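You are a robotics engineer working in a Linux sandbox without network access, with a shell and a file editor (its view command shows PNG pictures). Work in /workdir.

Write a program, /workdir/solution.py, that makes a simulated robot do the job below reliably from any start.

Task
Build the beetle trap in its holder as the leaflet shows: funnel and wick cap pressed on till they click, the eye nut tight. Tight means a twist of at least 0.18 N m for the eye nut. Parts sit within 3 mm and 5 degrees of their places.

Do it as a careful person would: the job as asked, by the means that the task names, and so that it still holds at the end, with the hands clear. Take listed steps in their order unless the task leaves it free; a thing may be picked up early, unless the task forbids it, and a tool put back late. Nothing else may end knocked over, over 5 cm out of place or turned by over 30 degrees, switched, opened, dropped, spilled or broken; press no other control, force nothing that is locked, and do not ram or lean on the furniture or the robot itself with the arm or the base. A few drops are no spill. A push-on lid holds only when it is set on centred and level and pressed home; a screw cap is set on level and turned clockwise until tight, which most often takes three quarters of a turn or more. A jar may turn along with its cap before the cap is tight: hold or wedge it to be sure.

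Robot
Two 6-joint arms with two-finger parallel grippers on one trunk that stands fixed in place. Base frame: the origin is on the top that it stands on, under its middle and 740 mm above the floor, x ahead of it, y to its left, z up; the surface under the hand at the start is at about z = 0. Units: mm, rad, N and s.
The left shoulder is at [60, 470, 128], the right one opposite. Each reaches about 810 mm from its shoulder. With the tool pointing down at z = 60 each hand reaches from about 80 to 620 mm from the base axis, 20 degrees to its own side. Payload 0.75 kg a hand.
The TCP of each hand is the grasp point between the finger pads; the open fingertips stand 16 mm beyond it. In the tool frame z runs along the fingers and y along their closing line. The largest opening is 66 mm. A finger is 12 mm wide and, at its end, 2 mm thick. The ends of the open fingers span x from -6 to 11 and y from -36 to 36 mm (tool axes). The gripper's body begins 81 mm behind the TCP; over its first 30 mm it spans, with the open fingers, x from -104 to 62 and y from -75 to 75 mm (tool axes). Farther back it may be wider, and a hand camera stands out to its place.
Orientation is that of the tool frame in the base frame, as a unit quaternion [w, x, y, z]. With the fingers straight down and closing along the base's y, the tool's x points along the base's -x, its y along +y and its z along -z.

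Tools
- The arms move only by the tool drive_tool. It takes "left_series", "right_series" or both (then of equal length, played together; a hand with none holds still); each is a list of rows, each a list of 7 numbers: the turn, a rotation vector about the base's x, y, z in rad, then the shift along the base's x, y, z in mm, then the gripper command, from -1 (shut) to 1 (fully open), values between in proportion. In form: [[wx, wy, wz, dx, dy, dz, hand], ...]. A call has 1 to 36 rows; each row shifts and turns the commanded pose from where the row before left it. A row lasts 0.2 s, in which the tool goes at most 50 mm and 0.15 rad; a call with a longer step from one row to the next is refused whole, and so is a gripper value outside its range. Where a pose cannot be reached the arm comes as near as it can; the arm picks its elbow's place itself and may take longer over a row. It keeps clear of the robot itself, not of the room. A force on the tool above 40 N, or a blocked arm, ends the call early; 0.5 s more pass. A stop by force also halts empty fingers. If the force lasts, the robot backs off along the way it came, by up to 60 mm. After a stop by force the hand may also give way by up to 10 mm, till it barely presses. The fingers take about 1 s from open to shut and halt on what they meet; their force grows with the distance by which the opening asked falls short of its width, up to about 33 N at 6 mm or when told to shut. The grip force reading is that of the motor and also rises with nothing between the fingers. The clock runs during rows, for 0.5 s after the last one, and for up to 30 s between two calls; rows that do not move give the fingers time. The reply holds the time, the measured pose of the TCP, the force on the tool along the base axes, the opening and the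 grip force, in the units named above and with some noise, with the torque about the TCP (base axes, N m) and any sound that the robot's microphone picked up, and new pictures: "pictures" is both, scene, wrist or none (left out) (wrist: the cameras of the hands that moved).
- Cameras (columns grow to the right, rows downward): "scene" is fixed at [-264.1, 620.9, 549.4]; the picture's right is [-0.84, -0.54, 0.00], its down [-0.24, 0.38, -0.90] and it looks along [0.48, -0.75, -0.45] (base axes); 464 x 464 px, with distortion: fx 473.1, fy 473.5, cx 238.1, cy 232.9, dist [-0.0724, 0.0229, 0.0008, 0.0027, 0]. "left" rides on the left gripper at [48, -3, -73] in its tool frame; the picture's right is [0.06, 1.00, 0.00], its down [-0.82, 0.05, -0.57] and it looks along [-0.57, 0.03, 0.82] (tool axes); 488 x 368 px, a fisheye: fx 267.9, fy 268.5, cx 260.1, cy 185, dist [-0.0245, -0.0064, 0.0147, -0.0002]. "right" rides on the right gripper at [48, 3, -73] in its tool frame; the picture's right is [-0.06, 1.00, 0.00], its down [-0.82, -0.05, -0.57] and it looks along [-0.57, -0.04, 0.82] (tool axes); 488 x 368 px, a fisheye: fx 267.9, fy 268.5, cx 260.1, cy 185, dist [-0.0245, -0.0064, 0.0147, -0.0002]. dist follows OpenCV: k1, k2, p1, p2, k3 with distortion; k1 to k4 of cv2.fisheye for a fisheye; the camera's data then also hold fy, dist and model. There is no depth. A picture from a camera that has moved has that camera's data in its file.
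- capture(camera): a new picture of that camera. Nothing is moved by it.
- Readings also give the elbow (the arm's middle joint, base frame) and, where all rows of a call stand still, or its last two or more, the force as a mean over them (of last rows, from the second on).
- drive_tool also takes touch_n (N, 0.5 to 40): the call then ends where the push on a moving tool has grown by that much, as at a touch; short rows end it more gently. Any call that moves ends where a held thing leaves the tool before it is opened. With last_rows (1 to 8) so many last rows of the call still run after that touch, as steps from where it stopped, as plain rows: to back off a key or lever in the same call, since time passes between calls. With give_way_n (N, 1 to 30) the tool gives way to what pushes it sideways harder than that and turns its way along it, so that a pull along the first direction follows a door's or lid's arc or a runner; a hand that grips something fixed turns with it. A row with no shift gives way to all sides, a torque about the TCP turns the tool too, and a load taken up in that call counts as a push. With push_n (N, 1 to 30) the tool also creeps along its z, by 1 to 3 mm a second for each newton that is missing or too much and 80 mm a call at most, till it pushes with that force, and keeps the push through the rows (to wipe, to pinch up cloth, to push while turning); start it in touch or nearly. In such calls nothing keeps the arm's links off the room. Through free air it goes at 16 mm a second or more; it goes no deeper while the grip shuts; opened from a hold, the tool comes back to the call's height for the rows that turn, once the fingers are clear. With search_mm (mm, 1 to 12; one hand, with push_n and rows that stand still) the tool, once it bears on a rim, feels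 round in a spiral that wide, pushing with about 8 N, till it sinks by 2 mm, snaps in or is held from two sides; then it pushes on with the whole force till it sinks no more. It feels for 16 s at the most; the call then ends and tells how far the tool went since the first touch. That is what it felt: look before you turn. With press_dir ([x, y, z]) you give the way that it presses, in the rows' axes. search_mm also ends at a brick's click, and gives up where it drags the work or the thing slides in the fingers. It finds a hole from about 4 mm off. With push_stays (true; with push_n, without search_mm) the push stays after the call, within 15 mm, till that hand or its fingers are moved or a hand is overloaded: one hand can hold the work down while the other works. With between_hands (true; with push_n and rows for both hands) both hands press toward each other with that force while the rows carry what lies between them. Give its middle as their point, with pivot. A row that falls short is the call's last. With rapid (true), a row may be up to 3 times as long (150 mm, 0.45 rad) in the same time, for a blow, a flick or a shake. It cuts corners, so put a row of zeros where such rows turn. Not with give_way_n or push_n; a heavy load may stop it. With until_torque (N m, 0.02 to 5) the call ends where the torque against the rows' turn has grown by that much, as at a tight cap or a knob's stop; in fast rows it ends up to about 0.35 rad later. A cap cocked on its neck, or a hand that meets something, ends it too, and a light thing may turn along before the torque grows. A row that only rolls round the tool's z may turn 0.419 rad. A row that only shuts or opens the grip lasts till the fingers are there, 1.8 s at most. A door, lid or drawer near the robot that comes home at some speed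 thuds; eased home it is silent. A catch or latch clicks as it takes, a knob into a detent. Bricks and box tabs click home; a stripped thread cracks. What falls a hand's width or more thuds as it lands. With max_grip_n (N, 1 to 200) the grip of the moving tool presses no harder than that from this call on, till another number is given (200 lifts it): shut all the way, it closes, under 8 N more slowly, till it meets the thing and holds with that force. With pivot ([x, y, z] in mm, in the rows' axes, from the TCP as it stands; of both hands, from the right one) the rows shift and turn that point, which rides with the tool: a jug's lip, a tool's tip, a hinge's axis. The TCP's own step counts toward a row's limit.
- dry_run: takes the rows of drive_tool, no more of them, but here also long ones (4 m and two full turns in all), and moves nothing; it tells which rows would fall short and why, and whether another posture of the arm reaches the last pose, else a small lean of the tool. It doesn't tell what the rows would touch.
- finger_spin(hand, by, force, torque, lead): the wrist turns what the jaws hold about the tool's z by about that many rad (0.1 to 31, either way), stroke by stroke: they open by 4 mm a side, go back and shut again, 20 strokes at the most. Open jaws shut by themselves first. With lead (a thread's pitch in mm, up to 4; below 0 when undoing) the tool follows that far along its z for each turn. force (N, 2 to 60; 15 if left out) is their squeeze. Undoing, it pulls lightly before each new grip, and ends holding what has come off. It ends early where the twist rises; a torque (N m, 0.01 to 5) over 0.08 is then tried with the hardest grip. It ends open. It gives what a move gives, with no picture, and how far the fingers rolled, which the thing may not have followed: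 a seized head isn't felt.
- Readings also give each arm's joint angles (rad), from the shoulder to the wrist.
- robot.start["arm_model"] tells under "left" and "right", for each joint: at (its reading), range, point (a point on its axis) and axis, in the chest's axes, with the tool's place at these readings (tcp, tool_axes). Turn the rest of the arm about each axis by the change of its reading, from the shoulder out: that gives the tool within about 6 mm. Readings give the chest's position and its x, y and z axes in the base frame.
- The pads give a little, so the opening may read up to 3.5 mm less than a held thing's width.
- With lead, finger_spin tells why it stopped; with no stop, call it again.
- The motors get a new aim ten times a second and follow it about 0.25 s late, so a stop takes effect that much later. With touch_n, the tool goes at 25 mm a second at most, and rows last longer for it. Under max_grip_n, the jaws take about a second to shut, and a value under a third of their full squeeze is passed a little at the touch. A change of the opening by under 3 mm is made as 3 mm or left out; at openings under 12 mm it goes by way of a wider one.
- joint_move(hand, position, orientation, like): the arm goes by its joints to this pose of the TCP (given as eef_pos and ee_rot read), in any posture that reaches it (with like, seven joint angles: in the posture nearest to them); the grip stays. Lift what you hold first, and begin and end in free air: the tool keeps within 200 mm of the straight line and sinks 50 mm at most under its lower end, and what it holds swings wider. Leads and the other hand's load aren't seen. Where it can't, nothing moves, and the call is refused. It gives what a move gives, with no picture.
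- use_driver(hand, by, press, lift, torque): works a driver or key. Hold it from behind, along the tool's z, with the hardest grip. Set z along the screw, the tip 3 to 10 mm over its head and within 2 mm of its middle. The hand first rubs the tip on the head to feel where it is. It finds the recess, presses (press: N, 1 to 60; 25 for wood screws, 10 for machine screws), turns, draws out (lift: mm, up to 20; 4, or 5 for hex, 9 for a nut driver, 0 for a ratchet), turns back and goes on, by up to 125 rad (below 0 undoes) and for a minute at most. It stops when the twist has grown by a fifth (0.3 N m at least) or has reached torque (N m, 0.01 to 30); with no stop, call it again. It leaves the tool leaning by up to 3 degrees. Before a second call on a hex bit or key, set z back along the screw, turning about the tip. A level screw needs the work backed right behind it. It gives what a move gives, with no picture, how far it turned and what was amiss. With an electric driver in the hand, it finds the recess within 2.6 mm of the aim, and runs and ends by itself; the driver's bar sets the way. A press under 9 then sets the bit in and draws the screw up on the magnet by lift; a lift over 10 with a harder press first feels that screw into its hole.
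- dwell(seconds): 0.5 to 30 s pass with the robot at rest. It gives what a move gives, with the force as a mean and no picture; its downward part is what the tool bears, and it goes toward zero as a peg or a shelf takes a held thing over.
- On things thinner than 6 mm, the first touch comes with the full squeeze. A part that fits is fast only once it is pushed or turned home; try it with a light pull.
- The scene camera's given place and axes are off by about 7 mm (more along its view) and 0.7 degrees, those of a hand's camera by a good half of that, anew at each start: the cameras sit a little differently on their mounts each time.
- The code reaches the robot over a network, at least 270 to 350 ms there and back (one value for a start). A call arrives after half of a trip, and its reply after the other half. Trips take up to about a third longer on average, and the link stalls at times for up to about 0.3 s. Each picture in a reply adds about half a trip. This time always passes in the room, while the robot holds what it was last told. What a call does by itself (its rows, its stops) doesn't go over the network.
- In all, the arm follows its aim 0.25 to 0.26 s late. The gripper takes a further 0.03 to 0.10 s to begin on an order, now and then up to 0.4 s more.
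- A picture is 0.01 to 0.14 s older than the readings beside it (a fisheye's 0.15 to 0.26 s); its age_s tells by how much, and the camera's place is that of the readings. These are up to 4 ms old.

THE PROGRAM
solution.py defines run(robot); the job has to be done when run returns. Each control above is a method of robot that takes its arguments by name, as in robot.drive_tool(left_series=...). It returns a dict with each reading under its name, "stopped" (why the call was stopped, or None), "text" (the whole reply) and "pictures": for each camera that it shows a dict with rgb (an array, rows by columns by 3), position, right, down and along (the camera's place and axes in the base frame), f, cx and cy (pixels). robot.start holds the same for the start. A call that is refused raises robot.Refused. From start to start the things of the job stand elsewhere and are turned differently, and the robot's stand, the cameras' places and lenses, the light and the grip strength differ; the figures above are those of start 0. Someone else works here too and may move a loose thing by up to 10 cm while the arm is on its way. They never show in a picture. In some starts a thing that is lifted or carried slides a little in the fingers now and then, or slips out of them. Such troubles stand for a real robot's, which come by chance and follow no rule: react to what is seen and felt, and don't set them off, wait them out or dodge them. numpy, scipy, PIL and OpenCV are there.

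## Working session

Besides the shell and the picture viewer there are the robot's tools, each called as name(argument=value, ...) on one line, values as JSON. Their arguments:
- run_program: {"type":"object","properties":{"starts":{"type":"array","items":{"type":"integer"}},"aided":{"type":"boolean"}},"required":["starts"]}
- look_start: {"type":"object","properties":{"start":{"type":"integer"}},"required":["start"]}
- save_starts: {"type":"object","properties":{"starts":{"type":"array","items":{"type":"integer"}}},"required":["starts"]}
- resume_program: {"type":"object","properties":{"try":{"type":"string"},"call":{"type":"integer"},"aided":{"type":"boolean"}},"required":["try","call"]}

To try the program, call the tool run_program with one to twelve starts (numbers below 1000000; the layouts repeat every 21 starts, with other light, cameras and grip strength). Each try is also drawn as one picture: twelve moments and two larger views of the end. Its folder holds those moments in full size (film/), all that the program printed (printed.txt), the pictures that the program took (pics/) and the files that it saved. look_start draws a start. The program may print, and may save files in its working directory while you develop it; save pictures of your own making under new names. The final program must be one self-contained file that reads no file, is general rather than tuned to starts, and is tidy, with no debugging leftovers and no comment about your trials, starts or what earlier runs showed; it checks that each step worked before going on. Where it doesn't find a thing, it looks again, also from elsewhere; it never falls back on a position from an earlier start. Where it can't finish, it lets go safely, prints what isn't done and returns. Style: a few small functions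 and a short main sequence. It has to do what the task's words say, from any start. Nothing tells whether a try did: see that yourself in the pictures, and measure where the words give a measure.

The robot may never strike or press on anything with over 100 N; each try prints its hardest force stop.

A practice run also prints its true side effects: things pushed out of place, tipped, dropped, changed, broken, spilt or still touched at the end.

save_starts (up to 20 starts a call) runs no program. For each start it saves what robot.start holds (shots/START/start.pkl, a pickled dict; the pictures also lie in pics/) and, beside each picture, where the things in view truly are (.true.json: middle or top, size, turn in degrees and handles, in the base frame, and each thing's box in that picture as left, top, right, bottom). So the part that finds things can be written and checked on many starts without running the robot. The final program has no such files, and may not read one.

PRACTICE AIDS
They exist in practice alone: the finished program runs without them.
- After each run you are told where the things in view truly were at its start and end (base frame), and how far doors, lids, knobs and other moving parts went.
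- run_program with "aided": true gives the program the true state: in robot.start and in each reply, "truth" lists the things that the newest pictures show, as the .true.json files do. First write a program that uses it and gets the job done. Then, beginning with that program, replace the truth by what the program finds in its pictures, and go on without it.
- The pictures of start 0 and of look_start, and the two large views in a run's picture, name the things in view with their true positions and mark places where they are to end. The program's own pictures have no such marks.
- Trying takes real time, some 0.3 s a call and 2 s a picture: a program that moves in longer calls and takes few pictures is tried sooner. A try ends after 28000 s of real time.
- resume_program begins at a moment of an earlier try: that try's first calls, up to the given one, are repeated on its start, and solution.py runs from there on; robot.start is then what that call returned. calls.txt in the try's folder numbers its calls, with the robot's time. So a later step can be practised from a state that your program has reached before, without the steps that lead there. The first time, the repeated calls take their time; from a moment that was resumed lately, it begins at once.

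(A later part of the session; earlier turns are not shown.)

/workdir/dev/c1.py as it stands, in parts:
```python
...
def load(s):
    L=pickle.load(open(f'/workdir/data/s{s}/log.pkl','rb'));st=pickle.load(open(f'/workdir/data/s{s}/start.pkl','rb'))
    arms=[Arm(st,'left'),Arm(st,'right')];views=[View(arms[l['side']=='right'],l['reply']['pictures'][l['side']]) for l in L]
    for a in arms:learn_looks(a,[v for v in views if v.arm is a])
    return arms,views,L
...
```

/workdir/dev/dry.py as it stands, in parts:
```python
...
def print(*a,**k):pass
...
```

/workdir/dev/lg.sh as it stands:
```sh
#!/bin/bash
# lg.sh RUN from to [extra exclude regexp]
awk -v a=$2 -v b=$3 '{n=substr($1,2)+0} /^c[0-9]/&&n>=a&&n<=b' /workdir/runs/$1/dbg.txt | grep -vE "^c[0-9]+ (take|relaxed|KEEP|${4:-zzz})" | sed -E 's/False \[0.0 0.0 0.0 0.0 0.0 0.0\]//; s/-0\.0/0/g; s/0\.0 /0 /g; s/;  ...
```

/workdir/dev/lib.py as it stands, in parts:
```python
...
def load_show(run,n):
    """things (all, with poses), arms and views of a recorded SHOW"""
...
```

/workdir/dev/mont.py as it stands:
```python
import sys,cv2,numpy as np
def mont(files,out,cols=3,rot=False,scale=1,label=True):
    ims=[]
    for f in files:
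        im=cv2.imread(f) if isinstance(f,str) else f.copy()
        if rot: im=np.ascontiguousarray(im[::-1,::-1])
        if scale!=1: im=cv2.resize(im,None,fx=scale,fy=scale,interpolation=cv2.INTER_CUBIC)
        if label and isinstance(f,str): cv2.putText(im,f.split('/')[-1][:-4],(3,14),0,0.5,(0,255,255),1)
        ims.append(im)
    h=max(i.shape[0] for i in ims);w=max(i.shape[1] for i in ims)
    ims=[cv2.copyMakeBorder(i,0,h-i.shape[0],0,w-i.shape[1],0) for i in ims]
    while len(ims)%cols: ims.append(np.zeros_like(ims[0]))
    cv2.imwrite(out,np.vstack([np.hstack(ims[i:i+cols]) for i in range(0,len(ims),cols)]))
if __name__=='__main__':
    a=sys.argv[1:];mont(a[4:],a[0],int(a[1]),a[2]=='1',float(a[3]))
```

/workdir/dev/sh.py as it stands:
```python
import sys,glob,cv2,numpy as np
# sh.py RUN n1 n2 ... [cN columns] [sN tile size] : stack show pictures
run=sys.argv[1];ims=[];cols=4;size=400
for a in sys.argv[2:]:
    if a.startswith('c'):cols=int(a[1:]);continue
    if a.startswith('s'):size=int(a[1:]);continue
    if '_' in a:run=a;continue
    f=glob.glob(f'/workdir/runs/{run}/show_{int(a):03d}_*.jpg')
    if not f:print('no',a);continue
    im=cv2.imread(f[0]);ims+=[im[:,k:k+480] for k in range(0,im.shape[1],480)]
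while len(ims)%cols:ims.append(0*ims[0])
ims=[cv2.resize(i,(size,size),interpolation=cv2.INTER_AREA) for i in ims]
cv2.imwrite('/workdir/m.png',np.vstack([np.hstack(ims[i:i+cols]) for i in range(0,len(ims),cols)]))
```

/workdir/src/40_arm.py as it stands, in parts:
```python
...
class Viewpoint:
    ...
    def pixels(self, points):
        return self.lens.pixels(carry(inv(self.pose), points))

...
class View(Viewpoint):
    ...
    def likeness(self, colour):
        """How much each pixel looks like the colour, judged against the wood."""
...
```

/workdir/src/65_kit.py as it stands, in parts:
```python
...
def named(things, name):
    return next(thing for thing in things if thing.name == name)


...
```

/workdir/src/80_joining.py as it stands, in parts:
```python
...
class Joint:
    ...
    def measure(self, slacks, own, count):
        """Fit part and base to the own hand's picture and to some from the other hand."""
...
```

View /workdir/start0/pics/000_scene.png

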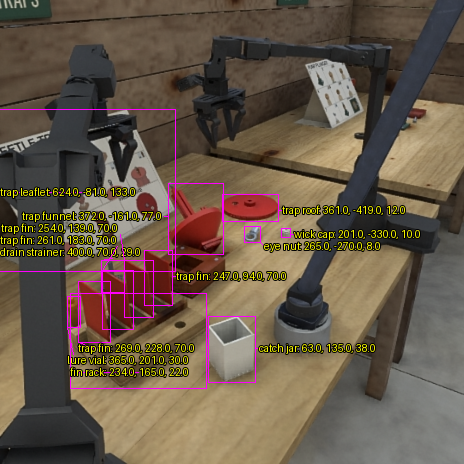

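```bash
cd /workdir && dev/lg.sh 031_start28 0 2000 "follow|press" | cut -c1-170
```

```text
c56 find roof 0.71 [354.1 -455.3 -1.1] 0.19
c56 find fin tops 0.49 [167.1 141.9 -1.2] 0.16
c56 find funnel 0.64 [303.7 -199.0 18.1] 54.02
c56 find holder 0.58 [286.1 -39.3 -1.5] 0.15
c56 find leaflet 0.64 [594.5 -160.2 -0.3] 0.42
c56 find jar 0.62 [403.5 214.8 0.2] 0.28
c56 find strainer 0.56 [348.5 -199.8 -0.2] 0.16
c56 find cap 0.69 [181.2 -101.0 -0.1] 0.12
c56 find nut 0.70 [360.2 -95.1 13.9] 103.81
c56 find vial 0.59 [286.2 105.1 -0.3] 0.40
c56 CHECKPOINT found t=149 real=225 cpu=32
c56 TROUBLE no hand can bring the nut to its place
c56 over table nut left [428.1 138.7 14.2]
c60 recheck nut 0.60 [0.2 0 -0.2 0 0.1 1.0]
c65 grip nut 7.80 6.20 32.90
c69 hold nut 0.31 0.64 [2.7 -4.2 -1.6 -0.1 5.1 -7.2] 7.40
c72 set down [0.4 -0.5 2.7 -0.2 -0.1 -0.2]
c74 moves jar ('left', 15)
c76 recheck jar 0.80 [1.1 0 -0.9 -0.3 -0.5 -0.5]
c81 grip jar 53.00 54.00 17.40
c85 hold jar 0.79  53.00
c91 measure jar 0.81 0.38 [0.2 -0.1 0.4 0.1 -0.8 0.4] now [0.6 -1.0 41.3 -0.1 -0.9 0.4]
c98 hold jar 0.78  53.00
c100 measure jar 0.81 0.40 [-0.8 -0.2 -0.8 -0.1 0.9 0.1] now [-0.4 -0.5 7.5 0.1 1.0 0.0]
c104 hold jar 0.80  53.00
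c109 measure jar 0.80 0.40 [1.0 0.4 0.5 0.1 -0.8 -0.2] now [0.7 -1.3 37.1 -0.1 -1.0 -0.2]
c122 measure jar 0.77 0.48 [-0.4 -0.4 0.1 0 -0.4 -0.1] now [0.4 0.5 0.8 -0.1 -0.3 0.1]
c122 CHECKPOINT jar t=382 real=664 cpu=175
c122 moves strainer ('right', 0)
c125 recheck strainer 0.70 [0 -0.3 -0.1 -0.2 -0.5 0.3]
c130 grip strainer 8.40 9.40 33.30
c135 hold strainer 0.69  8.40
c140 measure strainer 0.55 0.69 [0.2 0.2 -1.4 0.2 -0.7 0.0] now [0.8 0.7 83.1 0.5 -0.5 0]
c153 measure strainer 0.36 0.78 [-1.5 -0.2 -1.2 -0.3 2.2 -0.1] now [-3.2 1.3 -0.7 -0.1 2.3 -0.1]
c161 measure strainer 0.58 0.76 [8.1 1.0 1.4 1.0 -8.1 -0.3] now [4.9 2.4 0.7 0.8 -5.8 -0.4]
c161 TROUBLE the strainer does not sit as it should
c161 moves strainer ('right', 0)
c164 recheck strainer 0.50 [0.1 2.0 0.4 1.2 0.3 2.0]
c169 grip strainer 8.40 9.40 33.10
c173 hold strainer 0.54 0.67 [6.7 0.8 -7.8 -0.5 2.0 0.1] 8.40
c178 measure strainer 0.59 0.67 [-2.7 -1.8 -6.2 -0.2 5.4 -0.4] now [-8.7 -1.9 86.7 0 7.4 -0.6]
c192 measure strainer 0.47 0.76 [0.4 0.5 -0.7 0.3 -0.5 0.2] now [-0.4 2.0 0.7 0.5 -0.4 0.2]
c192 CHECKPOINT strainer t=602 real=906 cpu=230
c192 moves funnel ('right', 15)
c195 recheck funnel 0.77 [-0.4 0.7 -0.4 -0.2 0.5 0.3]
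c200 grip funnel 20.50 20.60 33.80
c205 hold funnel 0.70  20.50
c209 measure funnel 0.57 0.65 [0.1 0.5 -0.5 0.4 0.4 0.3] now [-0.5 1.7 18.3 0.5 0.7 0.2]
c216 SOUND heard: snap
c223 measure funnel 0.66 0.64 [-0.5 -3.8 1.3 -1.2 0.1 -0.2] now [-0.2 -0.3 0.1 -0.7 0 -0.3]
c223 CHECKPOINT funnel t=717 real=1004 cpu=235
c223 moves fin 1 ('left', 87) ('right', 68) ('left', 74) ('right', 25)
c228 recheck fin 1 0.64 [1.0 0.3 -1.0 0 0.1 -0.1]
c233 grip fin 1 1.90 3.00 32.70
c236 hold fin 1 0.71  1.90
c238 recheck fin 1 0.77 [-0.2 -2.6 1.7 -0.8 0.3 0.0]
c243 grip fin 1 2.20 3.00 32.90
c249 hold fin 1 0.72  2.20
c252 recheck fin 1 0.70 [2.3 -0.9 -2.8 -1.1 -1.4 0.6]
c257 grip fin 1 1.90 3.00 33.50
c262 hold fin 1 0.59 0.62 [0.8 0.4 -2.7 0.1 -2.6 -0.2] 1.90
c264 recheck fin 1 0.76 [-1.5 -1.3 1.8 0.1 0.5 0.3]
c269 grip fin 1 1.90 3.00 33.30
c276 hold fin 1 0.63  1.90
c282 measure fin 1 0.73 0.65 [3.5 -0.1 0 -0.3 -0.6 -0.2] now [18.9 -2.9 34.5 -1.2 2.0 -0.3]
c300 measure fin 1 0.80 0.65 [-2.2 -0.1 1.3 0 0.5 0.5] now [-1.0 0.5 -0.6 0.1 0.2 0.8]
c300 CHECKPOINT fin1 t=937 real=1260 cpu=247
c300 moves fin 2 ('left', 15)
c303 recheck fin 2 0.81 [-0.2 3.9 -0.8 1.9 -0.3 0.2]
c308 grip fin 2 1.90 3.00 33.40
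c312 hold fin 2 0.67  1.90
c316 measure fin 2 0.70 0.72 0.67 [0.1 -0.4 2.2 0 -0.3 -0.2] now [14.8 -0.3 37.2 0.6 1.8 0]
c333 measure fin 2 0.73 0.67 0.62 [3.0 -1.6 -2.6 -0.5 -0.4 0.3] now [0.8 -0.3 -1.0 -0.3 -0.2 0.0]
c333 CHECKPOINT fin2 t=1054 real=1367 cpu=252
c333 moves fin 3 ('left', 25)
c337 recheck fin 3 0.35 [0.5 5.2 -1.3 0.8 0 -0.1]
c342 grip fin 3 1.90 3.00 33.40
c347 hold fin 3 0.60  1.90
c352 measure fin 3 0.77 0.68 0.85 0.63 [0.8 -1.1 3.2 0.6 -0.4 -0.2] now [15.2 -3.1 37.6 -0.4 1.9 -0.3]
c368 measure fin 3 0.71 0.68 0.79 0.71 [-0.9 -0.3 -0.4 -0.9 -0.2 0.8] now [-0.7 -0.6 -0.6 -0.4 0.3 0.7]
c368 CHECKPOINT fin3 t=1157 real=1477 cpu=259
c368 moves fin 4 ('left', 37) ('right', 15)
c372 recheck fin 4 0.70 [-1.1 0.3 0.8 -1.7 0.2 0.7]
c377 grip fin 4 1.90 3.00 32.50
c380 hold fin 4 0.19 0.25 [-12.4 -1.1 1.8 -0.6 -5.5 1.2] 1.90
c382 recheck fin 4 0.78 [-0.2 0.9 1.4 0.7 -0.3 0.5]
c387 grip fin 4 1.90 3.00 33.00
c394 hold fin 4 0.73  1.90
c401 measure fin 4 0.72 0.58 0.71 0.62 0.71 [2.5 -0.2 0.3 0.1 -1.2 -0.8] now [18.2 -1.0 37.7 -0.4 0.9 -0.9]
c418 measure fin 4 0.75 0.60 0.57 0.59 0.73 [-0.7 0.2 1.5 -0.3 -0.3 0.5] now [-0.9 -0.4 0 -0.3 -0.1 0.1]
c418 CHECKPOINT fin4 t=1306 real=1667 cpu=274
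c418 moves roof ('right', 20)
c422 recheck roof 0.79 [-0.7 0.7 0.2 0 -0.2 0]
c427 grip roof 31.00 32.00 32.60
c432 hold roof 0.80  31.00
c436 measure roof 0.73 0.48 0.63 0.60 0.67 0.74 [-0.5 -0.7 0.3 0.1 0.5 0.2] now [-1.1 -0.8 40.4 -0.4 -0.1 -0.2]
c443 stud [-0.6 -0.6 0.0] 0.97 [0.8 1.1 16.4 0 0 -0.3]
c453 measure roof 0.77 0.52 0.00 0.50 0.61 0.47 [0.7 1.0 -0.3 -0.5 -0.4 0.6] now [0 -0.2 0.5 -0.4 -0.1 0.8]
c453 CHECKPOINT roof t=1409 real=1775 cpu=282
c453 over table nut left [121.5 -50.1 14.2]
c456 recheck nut 0.71 [3.0 1.1 -0.4 -0.2 0.1 -5.6]
c461 grip nut 18.60 20.00 33.20
c465 hold nut 0.52 0.57 [-0.7 0 3.0 -0.1 3.9 1.4] 18.60
c468 set down [-1.2 0.7 0 -0.1 -0.2 -0.1]
c470 over table nut right [220.9 -401.1 14.2]
c475 recheck nut 0.61 [-1.3 1.3 -0.4 0 -0.1 0.7]
c480 grip nut 18.60 20.00 33.00
c484 hold nut 0.57 0.58 [0.5 -0.1 -0.1 0 -2.3 1.6] 18.60
c487 set down [0.6 -0.4 -1.4 -0.1 0.1 -0.2]
c489 moves nut ('right', 50)
c491 recheck nut 0.44 [-3.3 3.3 -3.4 -0.5 -0.6 -0.5]
c496 grip nut 18.90 20.00 33.20
c501 hold nut 0.23 0.36 [-8.3 1.9 -1.2 1.1 19.0 -14.7] 18.90
c506 measure nut 0.25 0.73 [-0.5 0.6 -1.9 -0.4 1.4 -0.1] now [-3.9 7.8 12.6 -18.9 11.9 10.2]
c506 TROUBLE the nut does not show as it should in the hand
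c506 moves nut ('right', 31)
c512 hold nut 0.35 0.37 [-0.3 0.3 0.2 0 -0.3 -0.8] 18.90
c518 measure nut 0.26 0.75 [-1.8 -2.0 4.6 0 1.3 1.6] now [-2.1 -1.7 24.3 0.6 0.7 1.4]
c518 TROUBLE the nut does not show as it should in the hand
c518 moves nut ('right', 31)
c523 hold nut 0.33 0.46 [-0.1 -0.9 22.9 -0.9 -0.5 3.2] 18.90
c528 measure nut 0.24 0.71 [-1.0 1.6 0 -6.2 4.0 3.0] now [1.1 -11.3 0.5 -5.4 3.5 0.1]
c528 TROUBLE the nut does not show as it should in the hand
c529 STOPPED stopped in row 10 (right hand): the force on the tool changed by as much as was asked
c531 TROUBLE the nut was let go
c531 Traceback (most recent call last):
```

```bash
cd /workdir && dev/lg.sh 031_start31 57 2000 "follow|press" | cut -c1-170; ls runs/031_start28 | head -20
```

```text
c59 recheck vial 0.54 [-0.7 -0.9 -0.1 0.1 -0.3 2.0]
c64 grip vial 24.30 26.00 32.30
c67 hold vial 0.39 0.40 [-15.4 0.3 5.7 -0.6 -16.8 1.8] 24.30
c70 set down [0.9 -0.5 0 0 -0.1 -0.1]
c72 moves jar ('left', 15)
c75 recheck jar 0.73 [-0.5 -0.9 -0.4 0 0.1 -0.2]
c80 grip jar 53.20 54.00 19.50
c84 hold jar 0.85  53.20
c89 measure jar 0.80 0.40 [-0.3 -0.2 -0.4 0.2 0.1 0.2] now [-0.5 0.1 39.4 -0.1 0.5 0.2]
c102 measure jar 0.84 0.44 [-0.3 -0.6 -0.6 -0.2 -0.4 -0.1] now [0 0.6 0.2 0.2 -0.2 -0.1]
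c102 CHECKPOINT jar t=307 real=492 cpu=92
c102 moves strainer ('right', 0)
c105 recheck strainer 0.69 [0.3 1.3 0.2 -0.2 -0.4 -0.2]
c110 grip strainer 8.40 9.40 32.80
c114 hold strainer 0.73  8.40
c119 measure strainer 0.65 0.80 [-0.7 0.3 0.2 0.8 -0.6 0.1] now [-0.9 0.6 82.7 1.1 -0.2 0.2]
c132 measure strainer 0.37 0.82 [1.2 0.3 0.2 0.1 0.7 -0.1] now [1.1 -0.2 -1.3 0.1 0.5 -0.2]
c132 CHECKPOINT strainer t=400 real=593 cpu=107
c132 moves funnel ('right', 30)
c136 recheck funnel 0.66 [-4.0 -2.6 6.2 -2.9 3.1 -0.7]
c141 grip funnel 20.50 20.60 32.80
c146 hold funnel 0.66  20.50
c151 measure funnel 0.68 0.74 [-0.9 0.7 0.4 2.0 0.7 -0.7] now [-1.9 2.3 18.6 2.7 0.7 -1.1]
c157 SOUND heard: snap
c164 measure funnel 0.70 0.75 [-0.4 -0.3 0.3 -0.3 -0.1 -0.2] now [-0.7 -0.4 0.3 -0.1 0.2 -0.1]
c164 CHECKPOINT funnel t=492 real=675 cpu=111
c164 moves fin 1 ('left', 91) ('right', 52) ('left', 52) ('right', 25)
c168 recheck fin 1 0.75 [0 0 0.9 -0.3 0 -0.2]
c173 grip fin 1 1.90 3.00 32.50
c176 hold fin 1 0.77  1.90
c178 recheck fin 1 0.84 [-1.2 1.1 -1.3 -0.2 0.3 -0.6]
c183 grip fin 1 2.30 3.00 33.00
c188 hold fin 1 0.82  2.30
c190 recheck fin 1 0.71 [0.3 -1.4 2.8 0.5 0.3 0.0]
c195 grip fin 1 1.90 3.00 33.40
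c200 hold fin 1 0.64  1.90
c202 recheck fin 1 0.78 [-0.9 -0.8 -0.5 1.0 0 -0.2]
c207 grip fin 1 1.90 3.00 32.40
c213 hold fin 1 0.88  1.90
c217 measure fin 1 0.74 0.74 [-0.2 0.1 1.0 0.2 -0.1 -0.3] now [13.7 -0.2 33.3 -0.5 2.8 -0.5]
c233 measure fin 1 0.84 0.69 [-0.9 -0.3 -0.1 0 -0.1 1.0] now [-0.6 -0.2 -0.5 0 0 0.9]
c233 CHECKPOINT fin1 t=690 real=880 cpu=121
c233 moves fin 2 ('left', 15)
c236 recheck fin 2 0.87 [0.3 -0.3 -0.8 -0.1 0 0.1]
c241 grip fin 2 1.90 3.00 33.00
c245 hold fin 2 0.88  1.90
c249 measure fin 2 0.79 0.73 0.66 [1.0 -1.5 0.5 -0.4 -0.6 -0.4] now [16.7 -1.2 34.5 -0.1 1.2 -0.2]
c266 measure fin 2 0.67 0.69 0.67 [-0.1 -0.3 -0.4 -0.1 -0.7 -0.8] now [-1.5 0.1 -0.7 0.1 0 -0.7]
c266 CHECKPOINT fin2 t=795 real=992 cpu=128
c266 moves fin 3 ('left', 25)
c270 recheck fin 3 0.74 [0.1 -0.1 0.1 0 0 0.1]
c275 grip fin 3 1.90 3.00 32.70
c280 hold fin 3 0.00 0.33 [-36.5 2.2 -2.0 0.5 -10.9 -5.6] 1.90
c285 measure fin 3 0.18 0.61 0.70 0.65 [7.0 1.5 3.7 0.8 -1.8 -0.2] now [56.1 3.2 21.9 2.0 -10.4 5.0]
c285 TROUBLE the fin 3 does not show as it should in the hand
c285 moves fin 3 ('left', 70) ('right', 71) ('left', 48) ('right', 5)
c290 hold fin 3 0.33 0.40 [-10 -0.5 -7.8 0 -6.3 0.5] 1.90
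c292 recheck fin 3 0.35 [-0.7 -0.6 -3.7 0.8 -0.4 0.1]
c297 grip fin 3 2.30 3.00 33.00
c302 hold fin 3 0.20 0.66 [0.7 1.2 8.3 -0.7 -15.5 3.5] 2.30
c304 recheck fin 3 0.08 [-0.3 1.0 -3.9 -0.2 0.9 1.9]
c304 TROUBLE the handover failed
c304 moves fin 3 ('right', 81) ('left', 25)
c307 hold fin 3 0.26 0.68 [4.4 -2.3 13.0 0.4 -19.3 -6.0] 1.90
c309 recheck fin 3 0.65 [-4.9 -8.8 -7.9 4.9 -3.7 1.7]
c314 grip fin 3 2.30 3.00 32.70
c321 hold fin 3 0.45 0.71 [6.8 1.2 -4.1 -1.1 3.0 -1.8] 1.90
c325 measure fin 3 0.22 0.72 0.63 0.70 [3.3 -0.3 2.2 2.0 1.5 -1.2] now [12.7 1.9 45.0 3.4 6.8 0.1]
c325 TROUBLE the fin 3 does not show as it should in the hand
c326 STOPPED stopped in row 8 (left hand): the force on the tool changed by as much as was asked
c328 SOUND heard: thud, thud, thud, thud
c328 TROUBLE the fin 3 was let go
c328 Traceback (most recent call last):
calls.txt
ck_fin1.pkl
ck_fin2.pkl
ck_fin3.pkl
ck_fin4.pkl
ck_found.pkl
ck_funnel.pkl
ck_jar.pkl
ck_roof.pkl
ck_strainer.pkl
dbg.txt
film
film.png
joints.txt
pics
printed.txt
show_001.pkl
show_002.pkl
show_002_recheck.jpg
show_003.pkl
```

```bash
cd /workdir && grep -l search_mm runs/*/calls.txt | head; head -c 600 runs/031_start23/calls.txt; echo; dev/lg.sh 031_start23 203 290 | cut -c1-170; ls runs/031_start23 | grep jpg | sed -n 20,50p | tr '\n' ' '
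```

```text
1 2.4 s drive_tool
2 3.9 s drive_tool
3 6.5 s drive_tool
4 10.3 s drive_tool
5 10.7 s capture
6 14.8 s drive_tool
7 15.2 s capture
8 19.1 s drive_tool
9 19.5 s capture
10 22.5 s drive_tool
11 22.8 s capture
12 26.0 s drive_tool
13 26.3 s capture
14 32.7 s drive_tool
15 33.0 s capture
16 41.2 s drive_tool
17 42.2 s drive_tool
18 42.5 s capture
19 48.4 s drive_tool
20 48.7 s capture
21 52.1 s drive_tool
22 52.4 s capture
23 55.0 s drive_tool
24 55.3 s capture
25 63.5 s drive_tool
26 64.8 s drive_tool
27 65.1 s capture
28 71.9 s drive_tool
29 72.2 s capture
30 75.0 s drive_tool
31 75.3 s capture

c203 measure fin 1 0.74 0.73 [-0.9 -0.6 -0.1 0.1 0 -0.3] now [-1.1 0.2 -0.6 0.1 0.1 -0.3]
c203 CHECKPOINT fin1 t=576 real=756 cpu=127
c203 moves fin 2 ('right', 25)
c206 recheck fin 2 0.65 [-1.8 5.0 -1.8 2.8 -0.2 -0.1]
c211 grip fin 2 1.80 3.00 32.80
c216 hold fin 2 0.00 0.10 [31.5 -5.3 16.6 -0.6 15.7 7.5] 1.80
c223 measure fin 2 0.75 0.72 0.76 [7.1 -0.3 1.6 0 -2.9 0.1] now [21.1 0.8 40.1 0.2 -0.4 0]
c224 follow [11.5 0 36.6] [0.2 -1.3 2.7 -0.2 -0.6 0.2]
c225 follow [9.5 0 36.6] [0.2 0.6 -1.0 0.3 0.1 -0.3]
c226 follow [7.5 0 36.6] [-0.6 1.5 -1.9 0.2 0.4 0.0]
c228 follow [0.5 0 18.0] [-0.6 0.8 1.0 0 0.3 0.2]
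c229 follow [0 0 13.0] [-0.6 1.0 -0.6 0 0 0.2]
c230 follow [0 0 9.5] [0.6 -0.4 0.1 -0.1 -0.3 0.1]
c231 follow [0 0 1.0] [0.5 -0.8 0.4 -0.1 -0.2 -0.1]
c232 press 4 [0.6 -0.8 0.4 -0.1 -0.2 -0.1] [0 1.9 6.2]
c239 measure fin 2 0.74 0.61 0.76 [-4.2 7.3 0.5 3.0 2.0 0.5] now [-3.4 5.7 0.1 2.7 1.7 0.1]
c248 measure fin 2 0.67 0.70 0.76 [4.2 -0.3 -0.8 0 -2.0 -0.3] now [0.8 5.4 -0.7 2.7 -0.4 -0.2]
c248 TROUBLE the fin 2 does not sit as it should
c248 moves fin 2 ('right', 5)
c252 recheck fin 2 0.83 [4.5 0.3 0 -0.1 -2.6 -0.2]
c257 grip fin 2 1.80 3.00 32.80
c261 hold fin 2 0.73  1.80
c266 measure fin 2 0.74 0.06 0.12 [1.5 -2.0 4.8 -0.2 -2.2 2.1] now [17.8 -3.1 42.2 -0.2 0.4 2.0]
c266 TROUBLE the fin 2 does not show as it should in the hand
c266 moves fin 2 ('right', 4)
c271 hold fin 2 0.71  1.80
c275 measure fin 2 0.72 0.08 0.17 [-3.6 2.5 1.7 -0.8 -1.7 5.1] now [11.4 2.8 36.7 -0.7 1.1 4.8]
c275 TROUBLE the fin 2 does not show as it should in the hand
c276 STOPPED stopped in row 14 (right hand): the force on the tool changed by as much as was asked
c277 SOUND heard: thud
c278 TROUBLE the fin 2 was let go
c281 Traceback (most recent call last):
show_021_recheck.jpg show_022_hold.jpg show_023_measure.jpg show_024_measure.jpg show_025_measure.jpg show_026_recheck.jpg show_027_hold.jpg show_028_measure.jpg show_029_hold.jpg show_030_measure.jpg 
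```

```bash
cd /workdir && ls runs/031_start28 | grep jpg | tail -14 | tr '\n' ' '; python - <<'E'
import pickle
L=pickle.load(open('/workdir/data/s2/log.pkl','rb'))
for t in L[3]['reply']['truth']:print(t)
E
```

```text
show_051_measure.jpg show_052_stud.jpg show_053_measure.jpg show_054_recheck.jpg show_055_hold.jpg show_056_recheck.jpg show_057_hold.jpg show_058_recheck.jpg show_059_hold.jpg show_060_measure.jpg show_061_hold.jpg show_062_measure.jpg show_063_hold.jpg show_064_measure.jpg {'name': 'catch jar', 'centre': [174.0, -129.0, 38.0], 'size': [54.0, 54.0, 75.0], 'yaw': 69.0, 'tilt': 0, 'foot_top_z': [0.0, 75.0]}
{'name': 'drain strainer', 'centre': [359.0, 244.0, 29.0], 'size': [45.0, 45.0, 58.0], 'yaw': -9.0, 'tilt': 0, 'foot_top_z': [0.0, 58.0]}
{'name': 'trap fin', 'centre': [331.0, 122.0, 70.0], 'size': [66.0, 3.0, 124.0], 'yaw': 2.0, 'tilt': 0, 'foot_top_z': [8.0, 132.0]}
{'name': 'trap fin', 'centre': [332.0, 77.0, 70.0], 'size': [66.0, 3.0, 124.0], 'yaw': 2.0, 'tilt': 0, 'foot_top_z': [8.0, 132.0]}
{'name': 'trap fin', 'centre': [334.0, 32.0, 70.0], 'size': [66.0, 3.0, 124.0], 'yaw': 2.0, 'tilt': 0, 'foot_top_z': [8.0, 132.0]}
{'name': 'trap fin', 'centre': [335.0, -13.0, 70.0], 'size': [66.0, 3.0, 124.0], 'yaw': 2.0, 'tilt': 0, 'foot_top_z': [8.0, 132.0]}
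{'name': 'trap roof', 'centre': [304.0, -524.0, 12.0], 'size': [157.0, 157.0, 24.0], 'yaw': -41.0, 'tilt': 0, 'foot_top_z': [0.0, 24.0]}
{'name': 'lure vial', 'centre': [105.0, -19.0, 30.0], 'size': [26.0, 26.0, 60.0], 'yaw': -98.0, 'tilt': 0, 'foot_top_z': [0.0, 60.0]}
{'name': 'trap funnel', 'centre': [290.0, -310.0, 99.0], 'size': [136.0, 136.0, 198.0], 'yaw': -90.0, 'tilt': 0, 'foot_top_z': [0.0, 198.0]}
{'name': 'eye nut', 'centre': [467.0, -287.0, 8.0], 'size': [35.0, 20.0, 51.0], 'yaw': 43.0, 'tilt': 104, 'foot_top_z': [-8.0, 24.0]}
{'name': 'wick cap', 'centre': [163.0, -321.0, 10.0], 'size': [22.0, 22.0, 19.0], 'yaw': 110.0, 'tilt': 0, 'foot_top_z': [0.0, 19.0]}
{'name': 'fin rack', 'centre': [309.0, 54.0, 22.0], 'size': [190.0, 140.0, 44.0], 'yaw': -88.0, 'tilt': 0, 'foot_top_z': [0.0, 44.0]}
{'name': 'trap leaflet', 'centre': [563.0, -16.0, 133.0], 'size': [420.0, 193.0, 265.0], 'yaw': -80.0, 'tilt': 0, 'foot_top_z': [0.0, 265.0]}
```

```bash
cd /workdir && python dev/sh.py 031_start23 21 23 24 25 26 28 c5 s380
```

```text
(no output)
```

View /workdir/m.png

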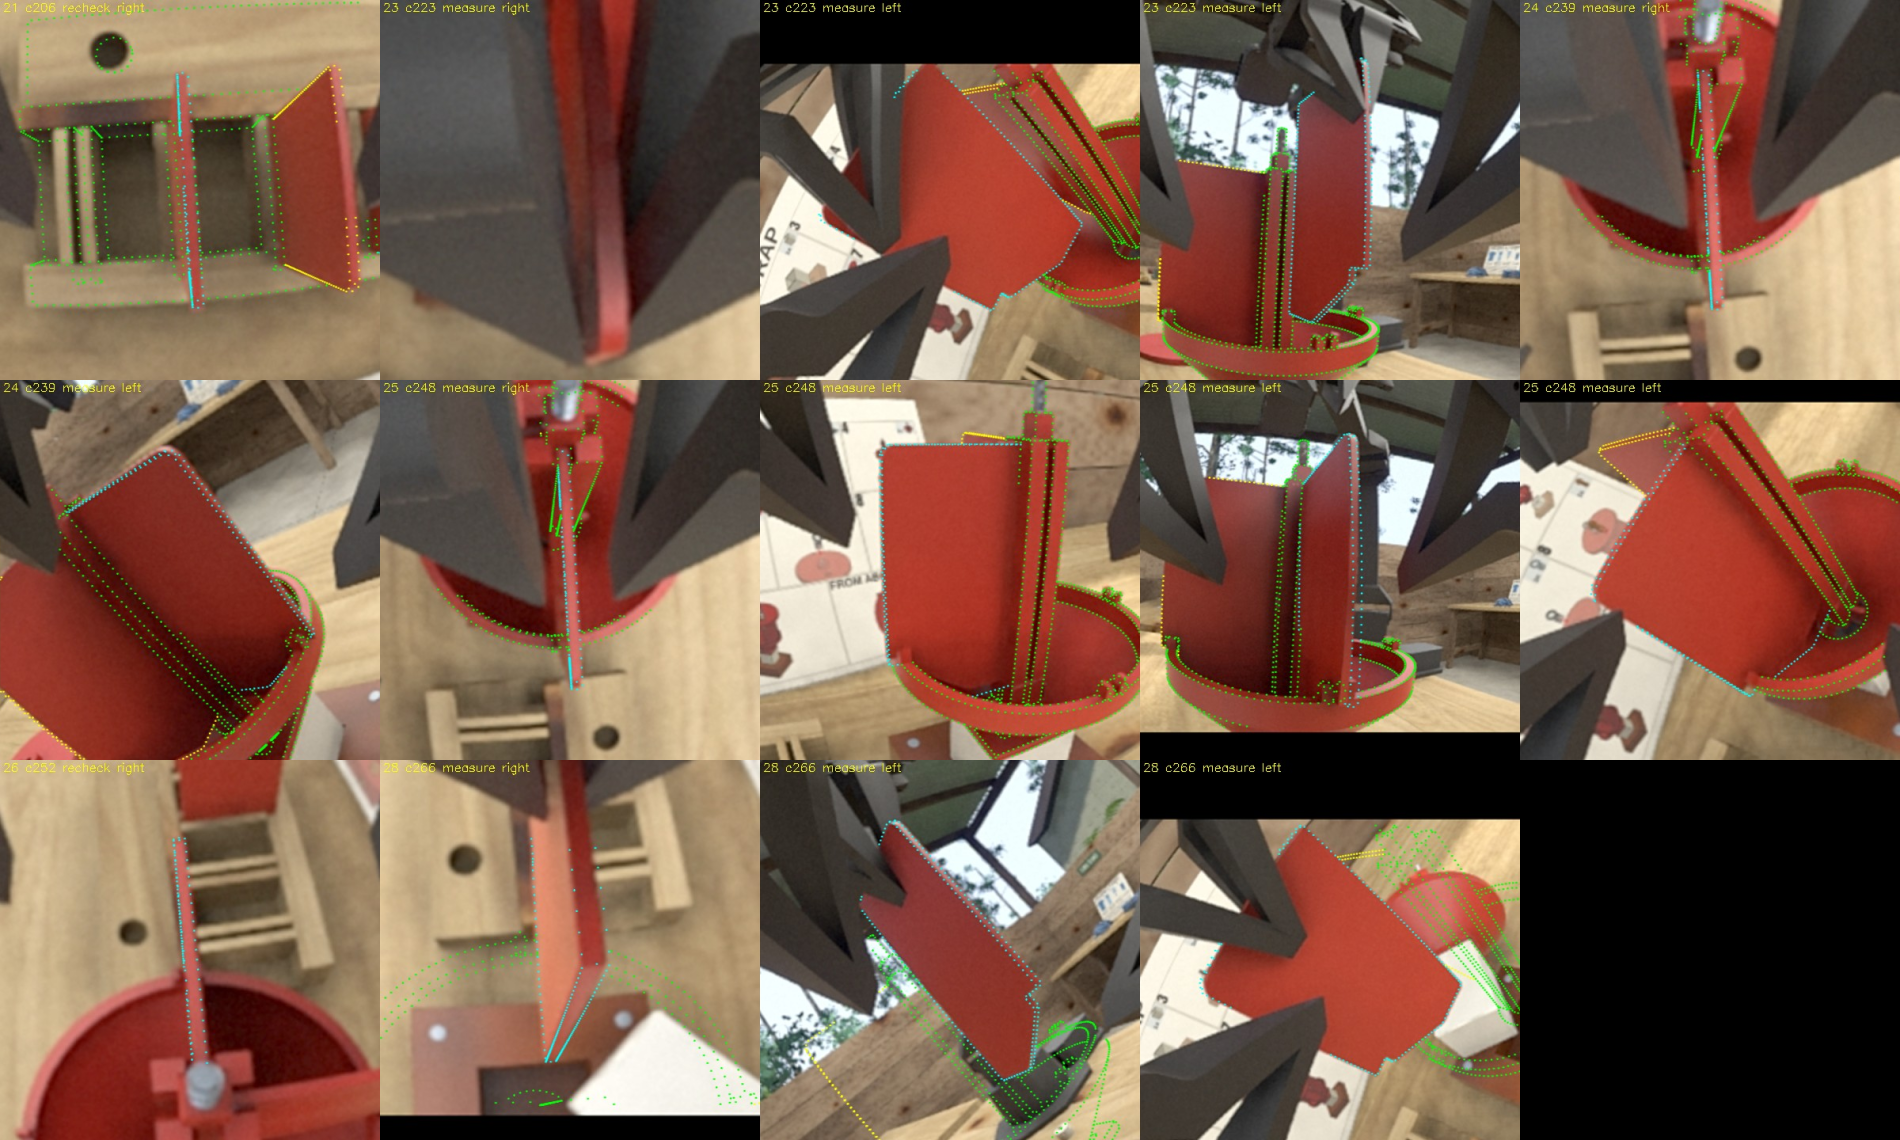

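```bash
cd /workdir && grep -l search_mm dev/*.py /tmp/src_bak1/* ; python dev/sh.py 031_start28 56 57 58 59 60 62 c5 s380
```

```text
(no output)
```

View /workdir/m.png

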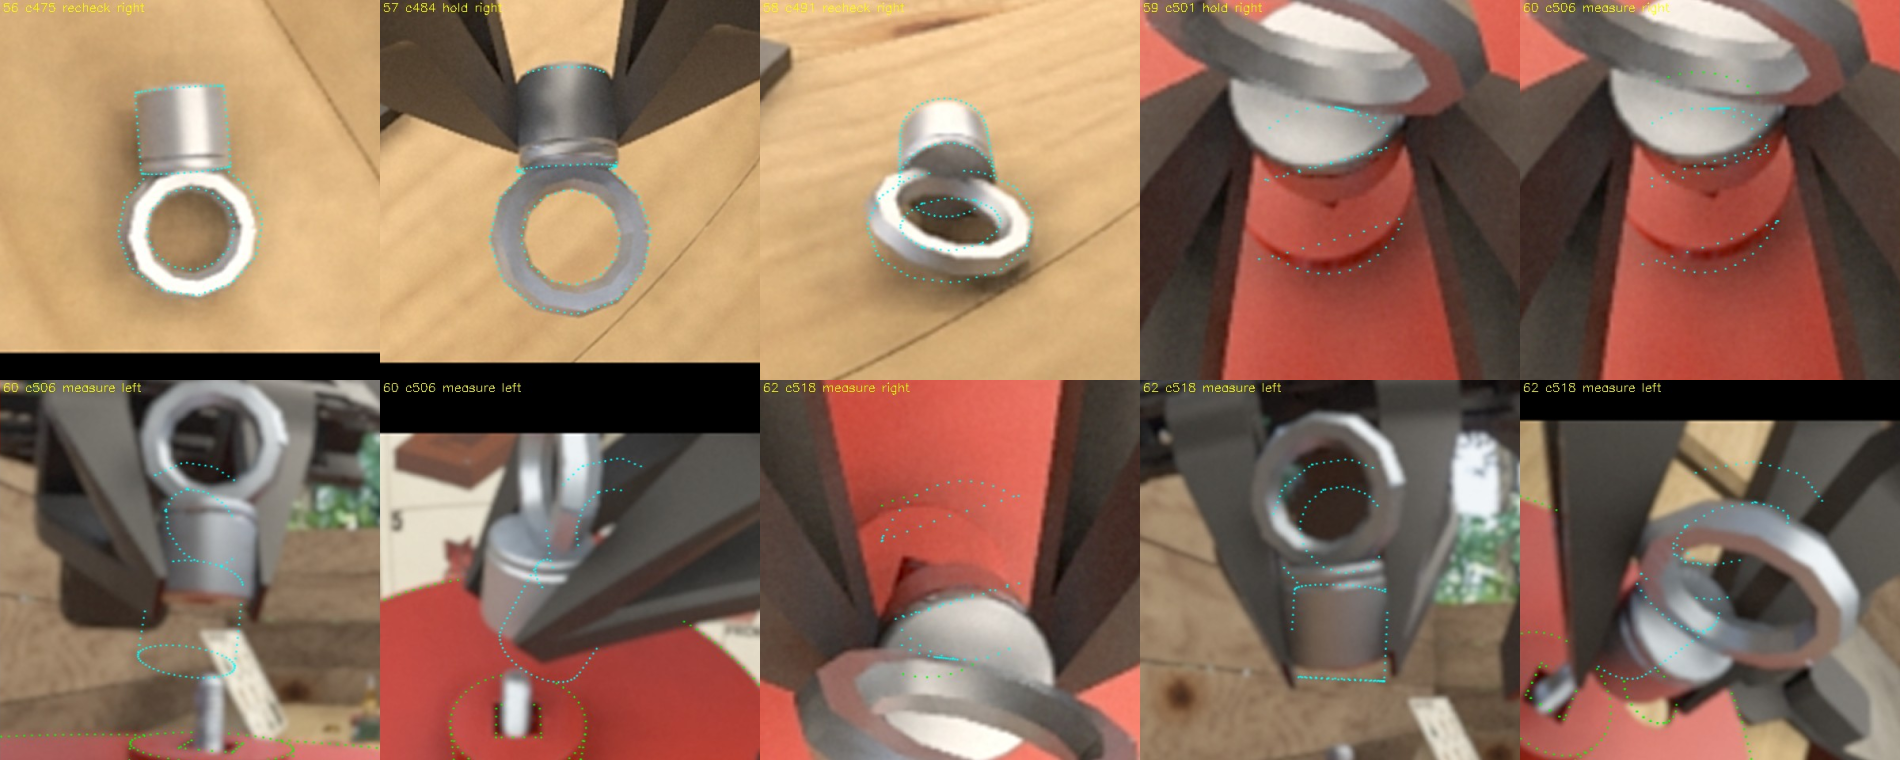

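```bash
cd /workdir && ls runs/031_start28 | grep jpg | head -12 | tr '\n' ' '; cat > dev/g2.py <<'E'
exec(open('/workdir/dev/lib.py').read())
out=[]
for run,n in (('031_start28',6),('031_start31',6),('031_start23',4),('031_start33',4)):
    arms,things,views,own=load_show(run,n)
    for v in views[-2:]:
        im=np.ascontiguousarray(v.rgb[...,::-1]);L=cv2.cvtColor(np.uint8(255*v.likeness('brown')),cv2.COLOR_GRAY2BGR)
        out.append(np.vstack([im,L]))
cv2.imwrite('m.png',cv2.resize(np.vstack([np.hstack(out[:4]),np.hstack(out[4:])]),None,fx=.9,fy=.9,interpolation=cv2.INTER_AREA))
E
python dev/g2.py
```

```text
show_002_recheck.jpg show_003_hold.jpg show_004_recheck.jpg show_005_hold.jpg show_006_measure.jpg show_007_hold.jpg show_008_measure.jpg show_009_hold.jpg show_010_measure.jpg show_011_measure.jpg show_012_recheck.jpg show_013_hold.jpg Traceback (most recent call last):
  File "/workdir/dev/g2.py", line 8, in <module>
    cv2.imwrite('m.png',cv2.resize(np.vstack([np.hstack(out[:4]),np.hstack(out[4:])]),None,fx=.9,fy=.9,interpolation=cv2.INTER_AREA))
                                   ~~~~~~~~~^^^^^^^^^^^^^^^^^^^^^^^^^^^^^^^^^^^^^^^^^
    return _nx.concatenate(arrs, 0, dtype=dtype, casting=casting)
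           ~~~~~~~~~~~~~~~^^^^^^^^^^^^^^^^^^^^^^^^^^^^^^^^^^^^^^^
ValueError: all the input array dimensions except for the concatenation axis must match exactly, but along dimension 1, the array at index 0 has size 1952 and the array at index 1 has size 1464
```

View /workdir/m.png

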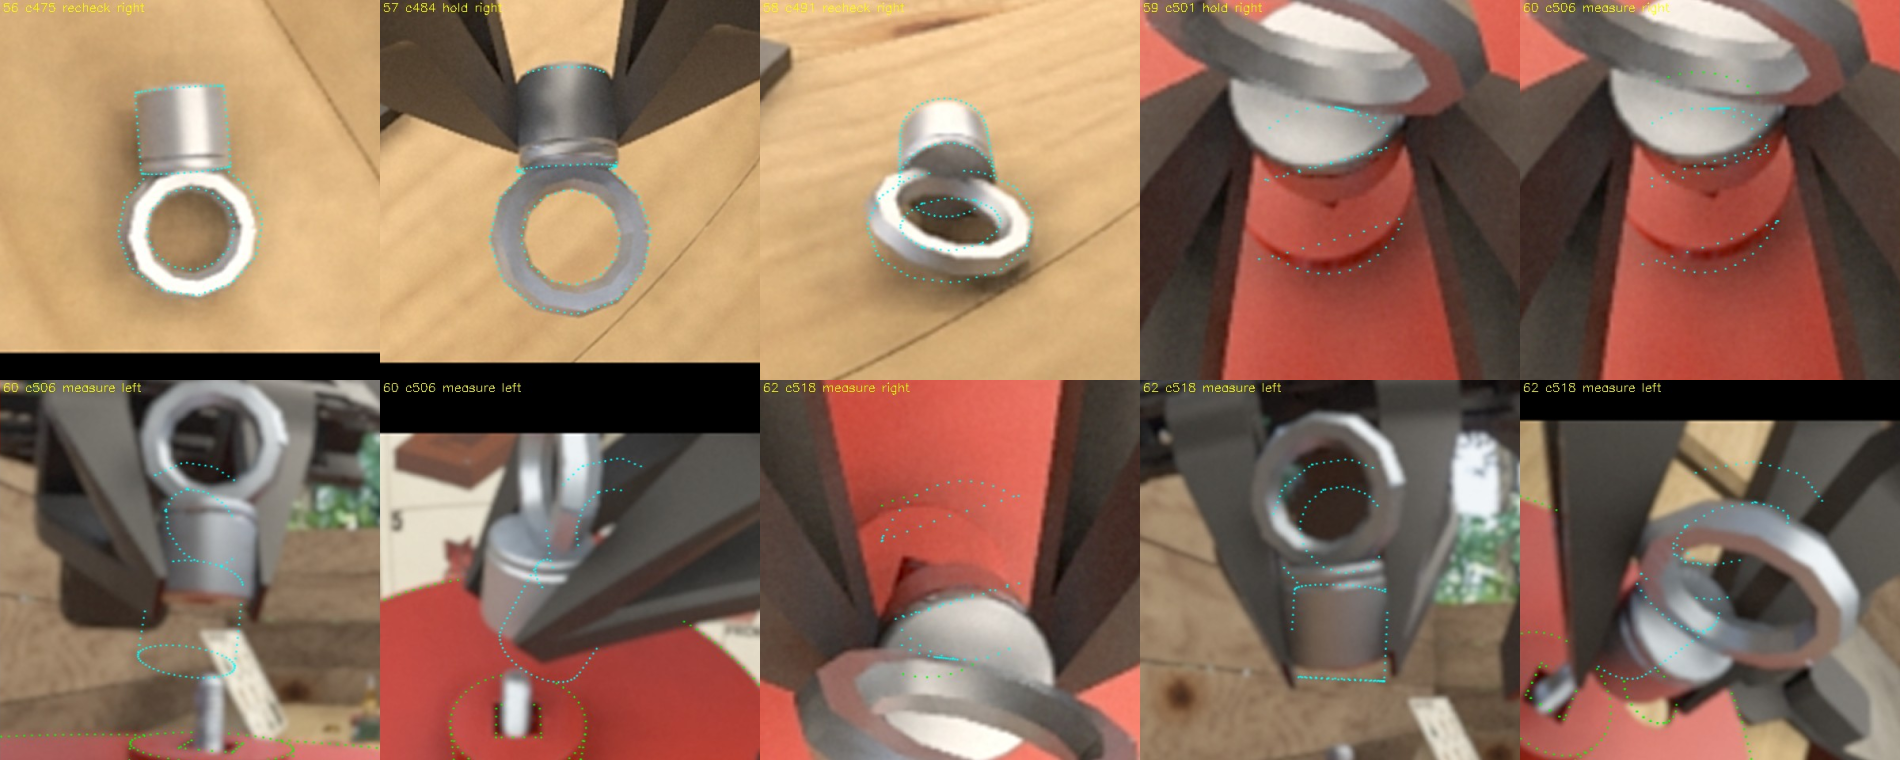

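```bash
cd /workdir && cat > dev/g2.py <<'E'
exec(open('/workdir/dev/lib.py').read())
out=[]
for run in ('031_start28','031_start31','031_start23'):
    n=int(sorted(glob.glob(f'runs/{run}/show_*measure.jpg'))[0].split('show_')[1][:3])
    arms,things,views,own=load_show(run,n)
    for v in views[-2:]:
        H=named(things,'holder');c=v.pixels(H.middle).astype(int);x=np.clip(c[0]-150,0,188);y=np.clip(c[1]-110,0,148)
        im=np.ascontiguousarray(v.rgb[...,::-1]);L=cv2.cvtColor(np.uint8(255*v.likeness('brown')),cv2.COLOR_GRAY2BGR)
        out.append(np.vstack([im[y:y+220,x:x+300],L[y:y+220,x:x+300]]))
cv2.imwrite('m.png',np.hstack(out))
E
python dev/g2.py
```

```text
(no output)
```

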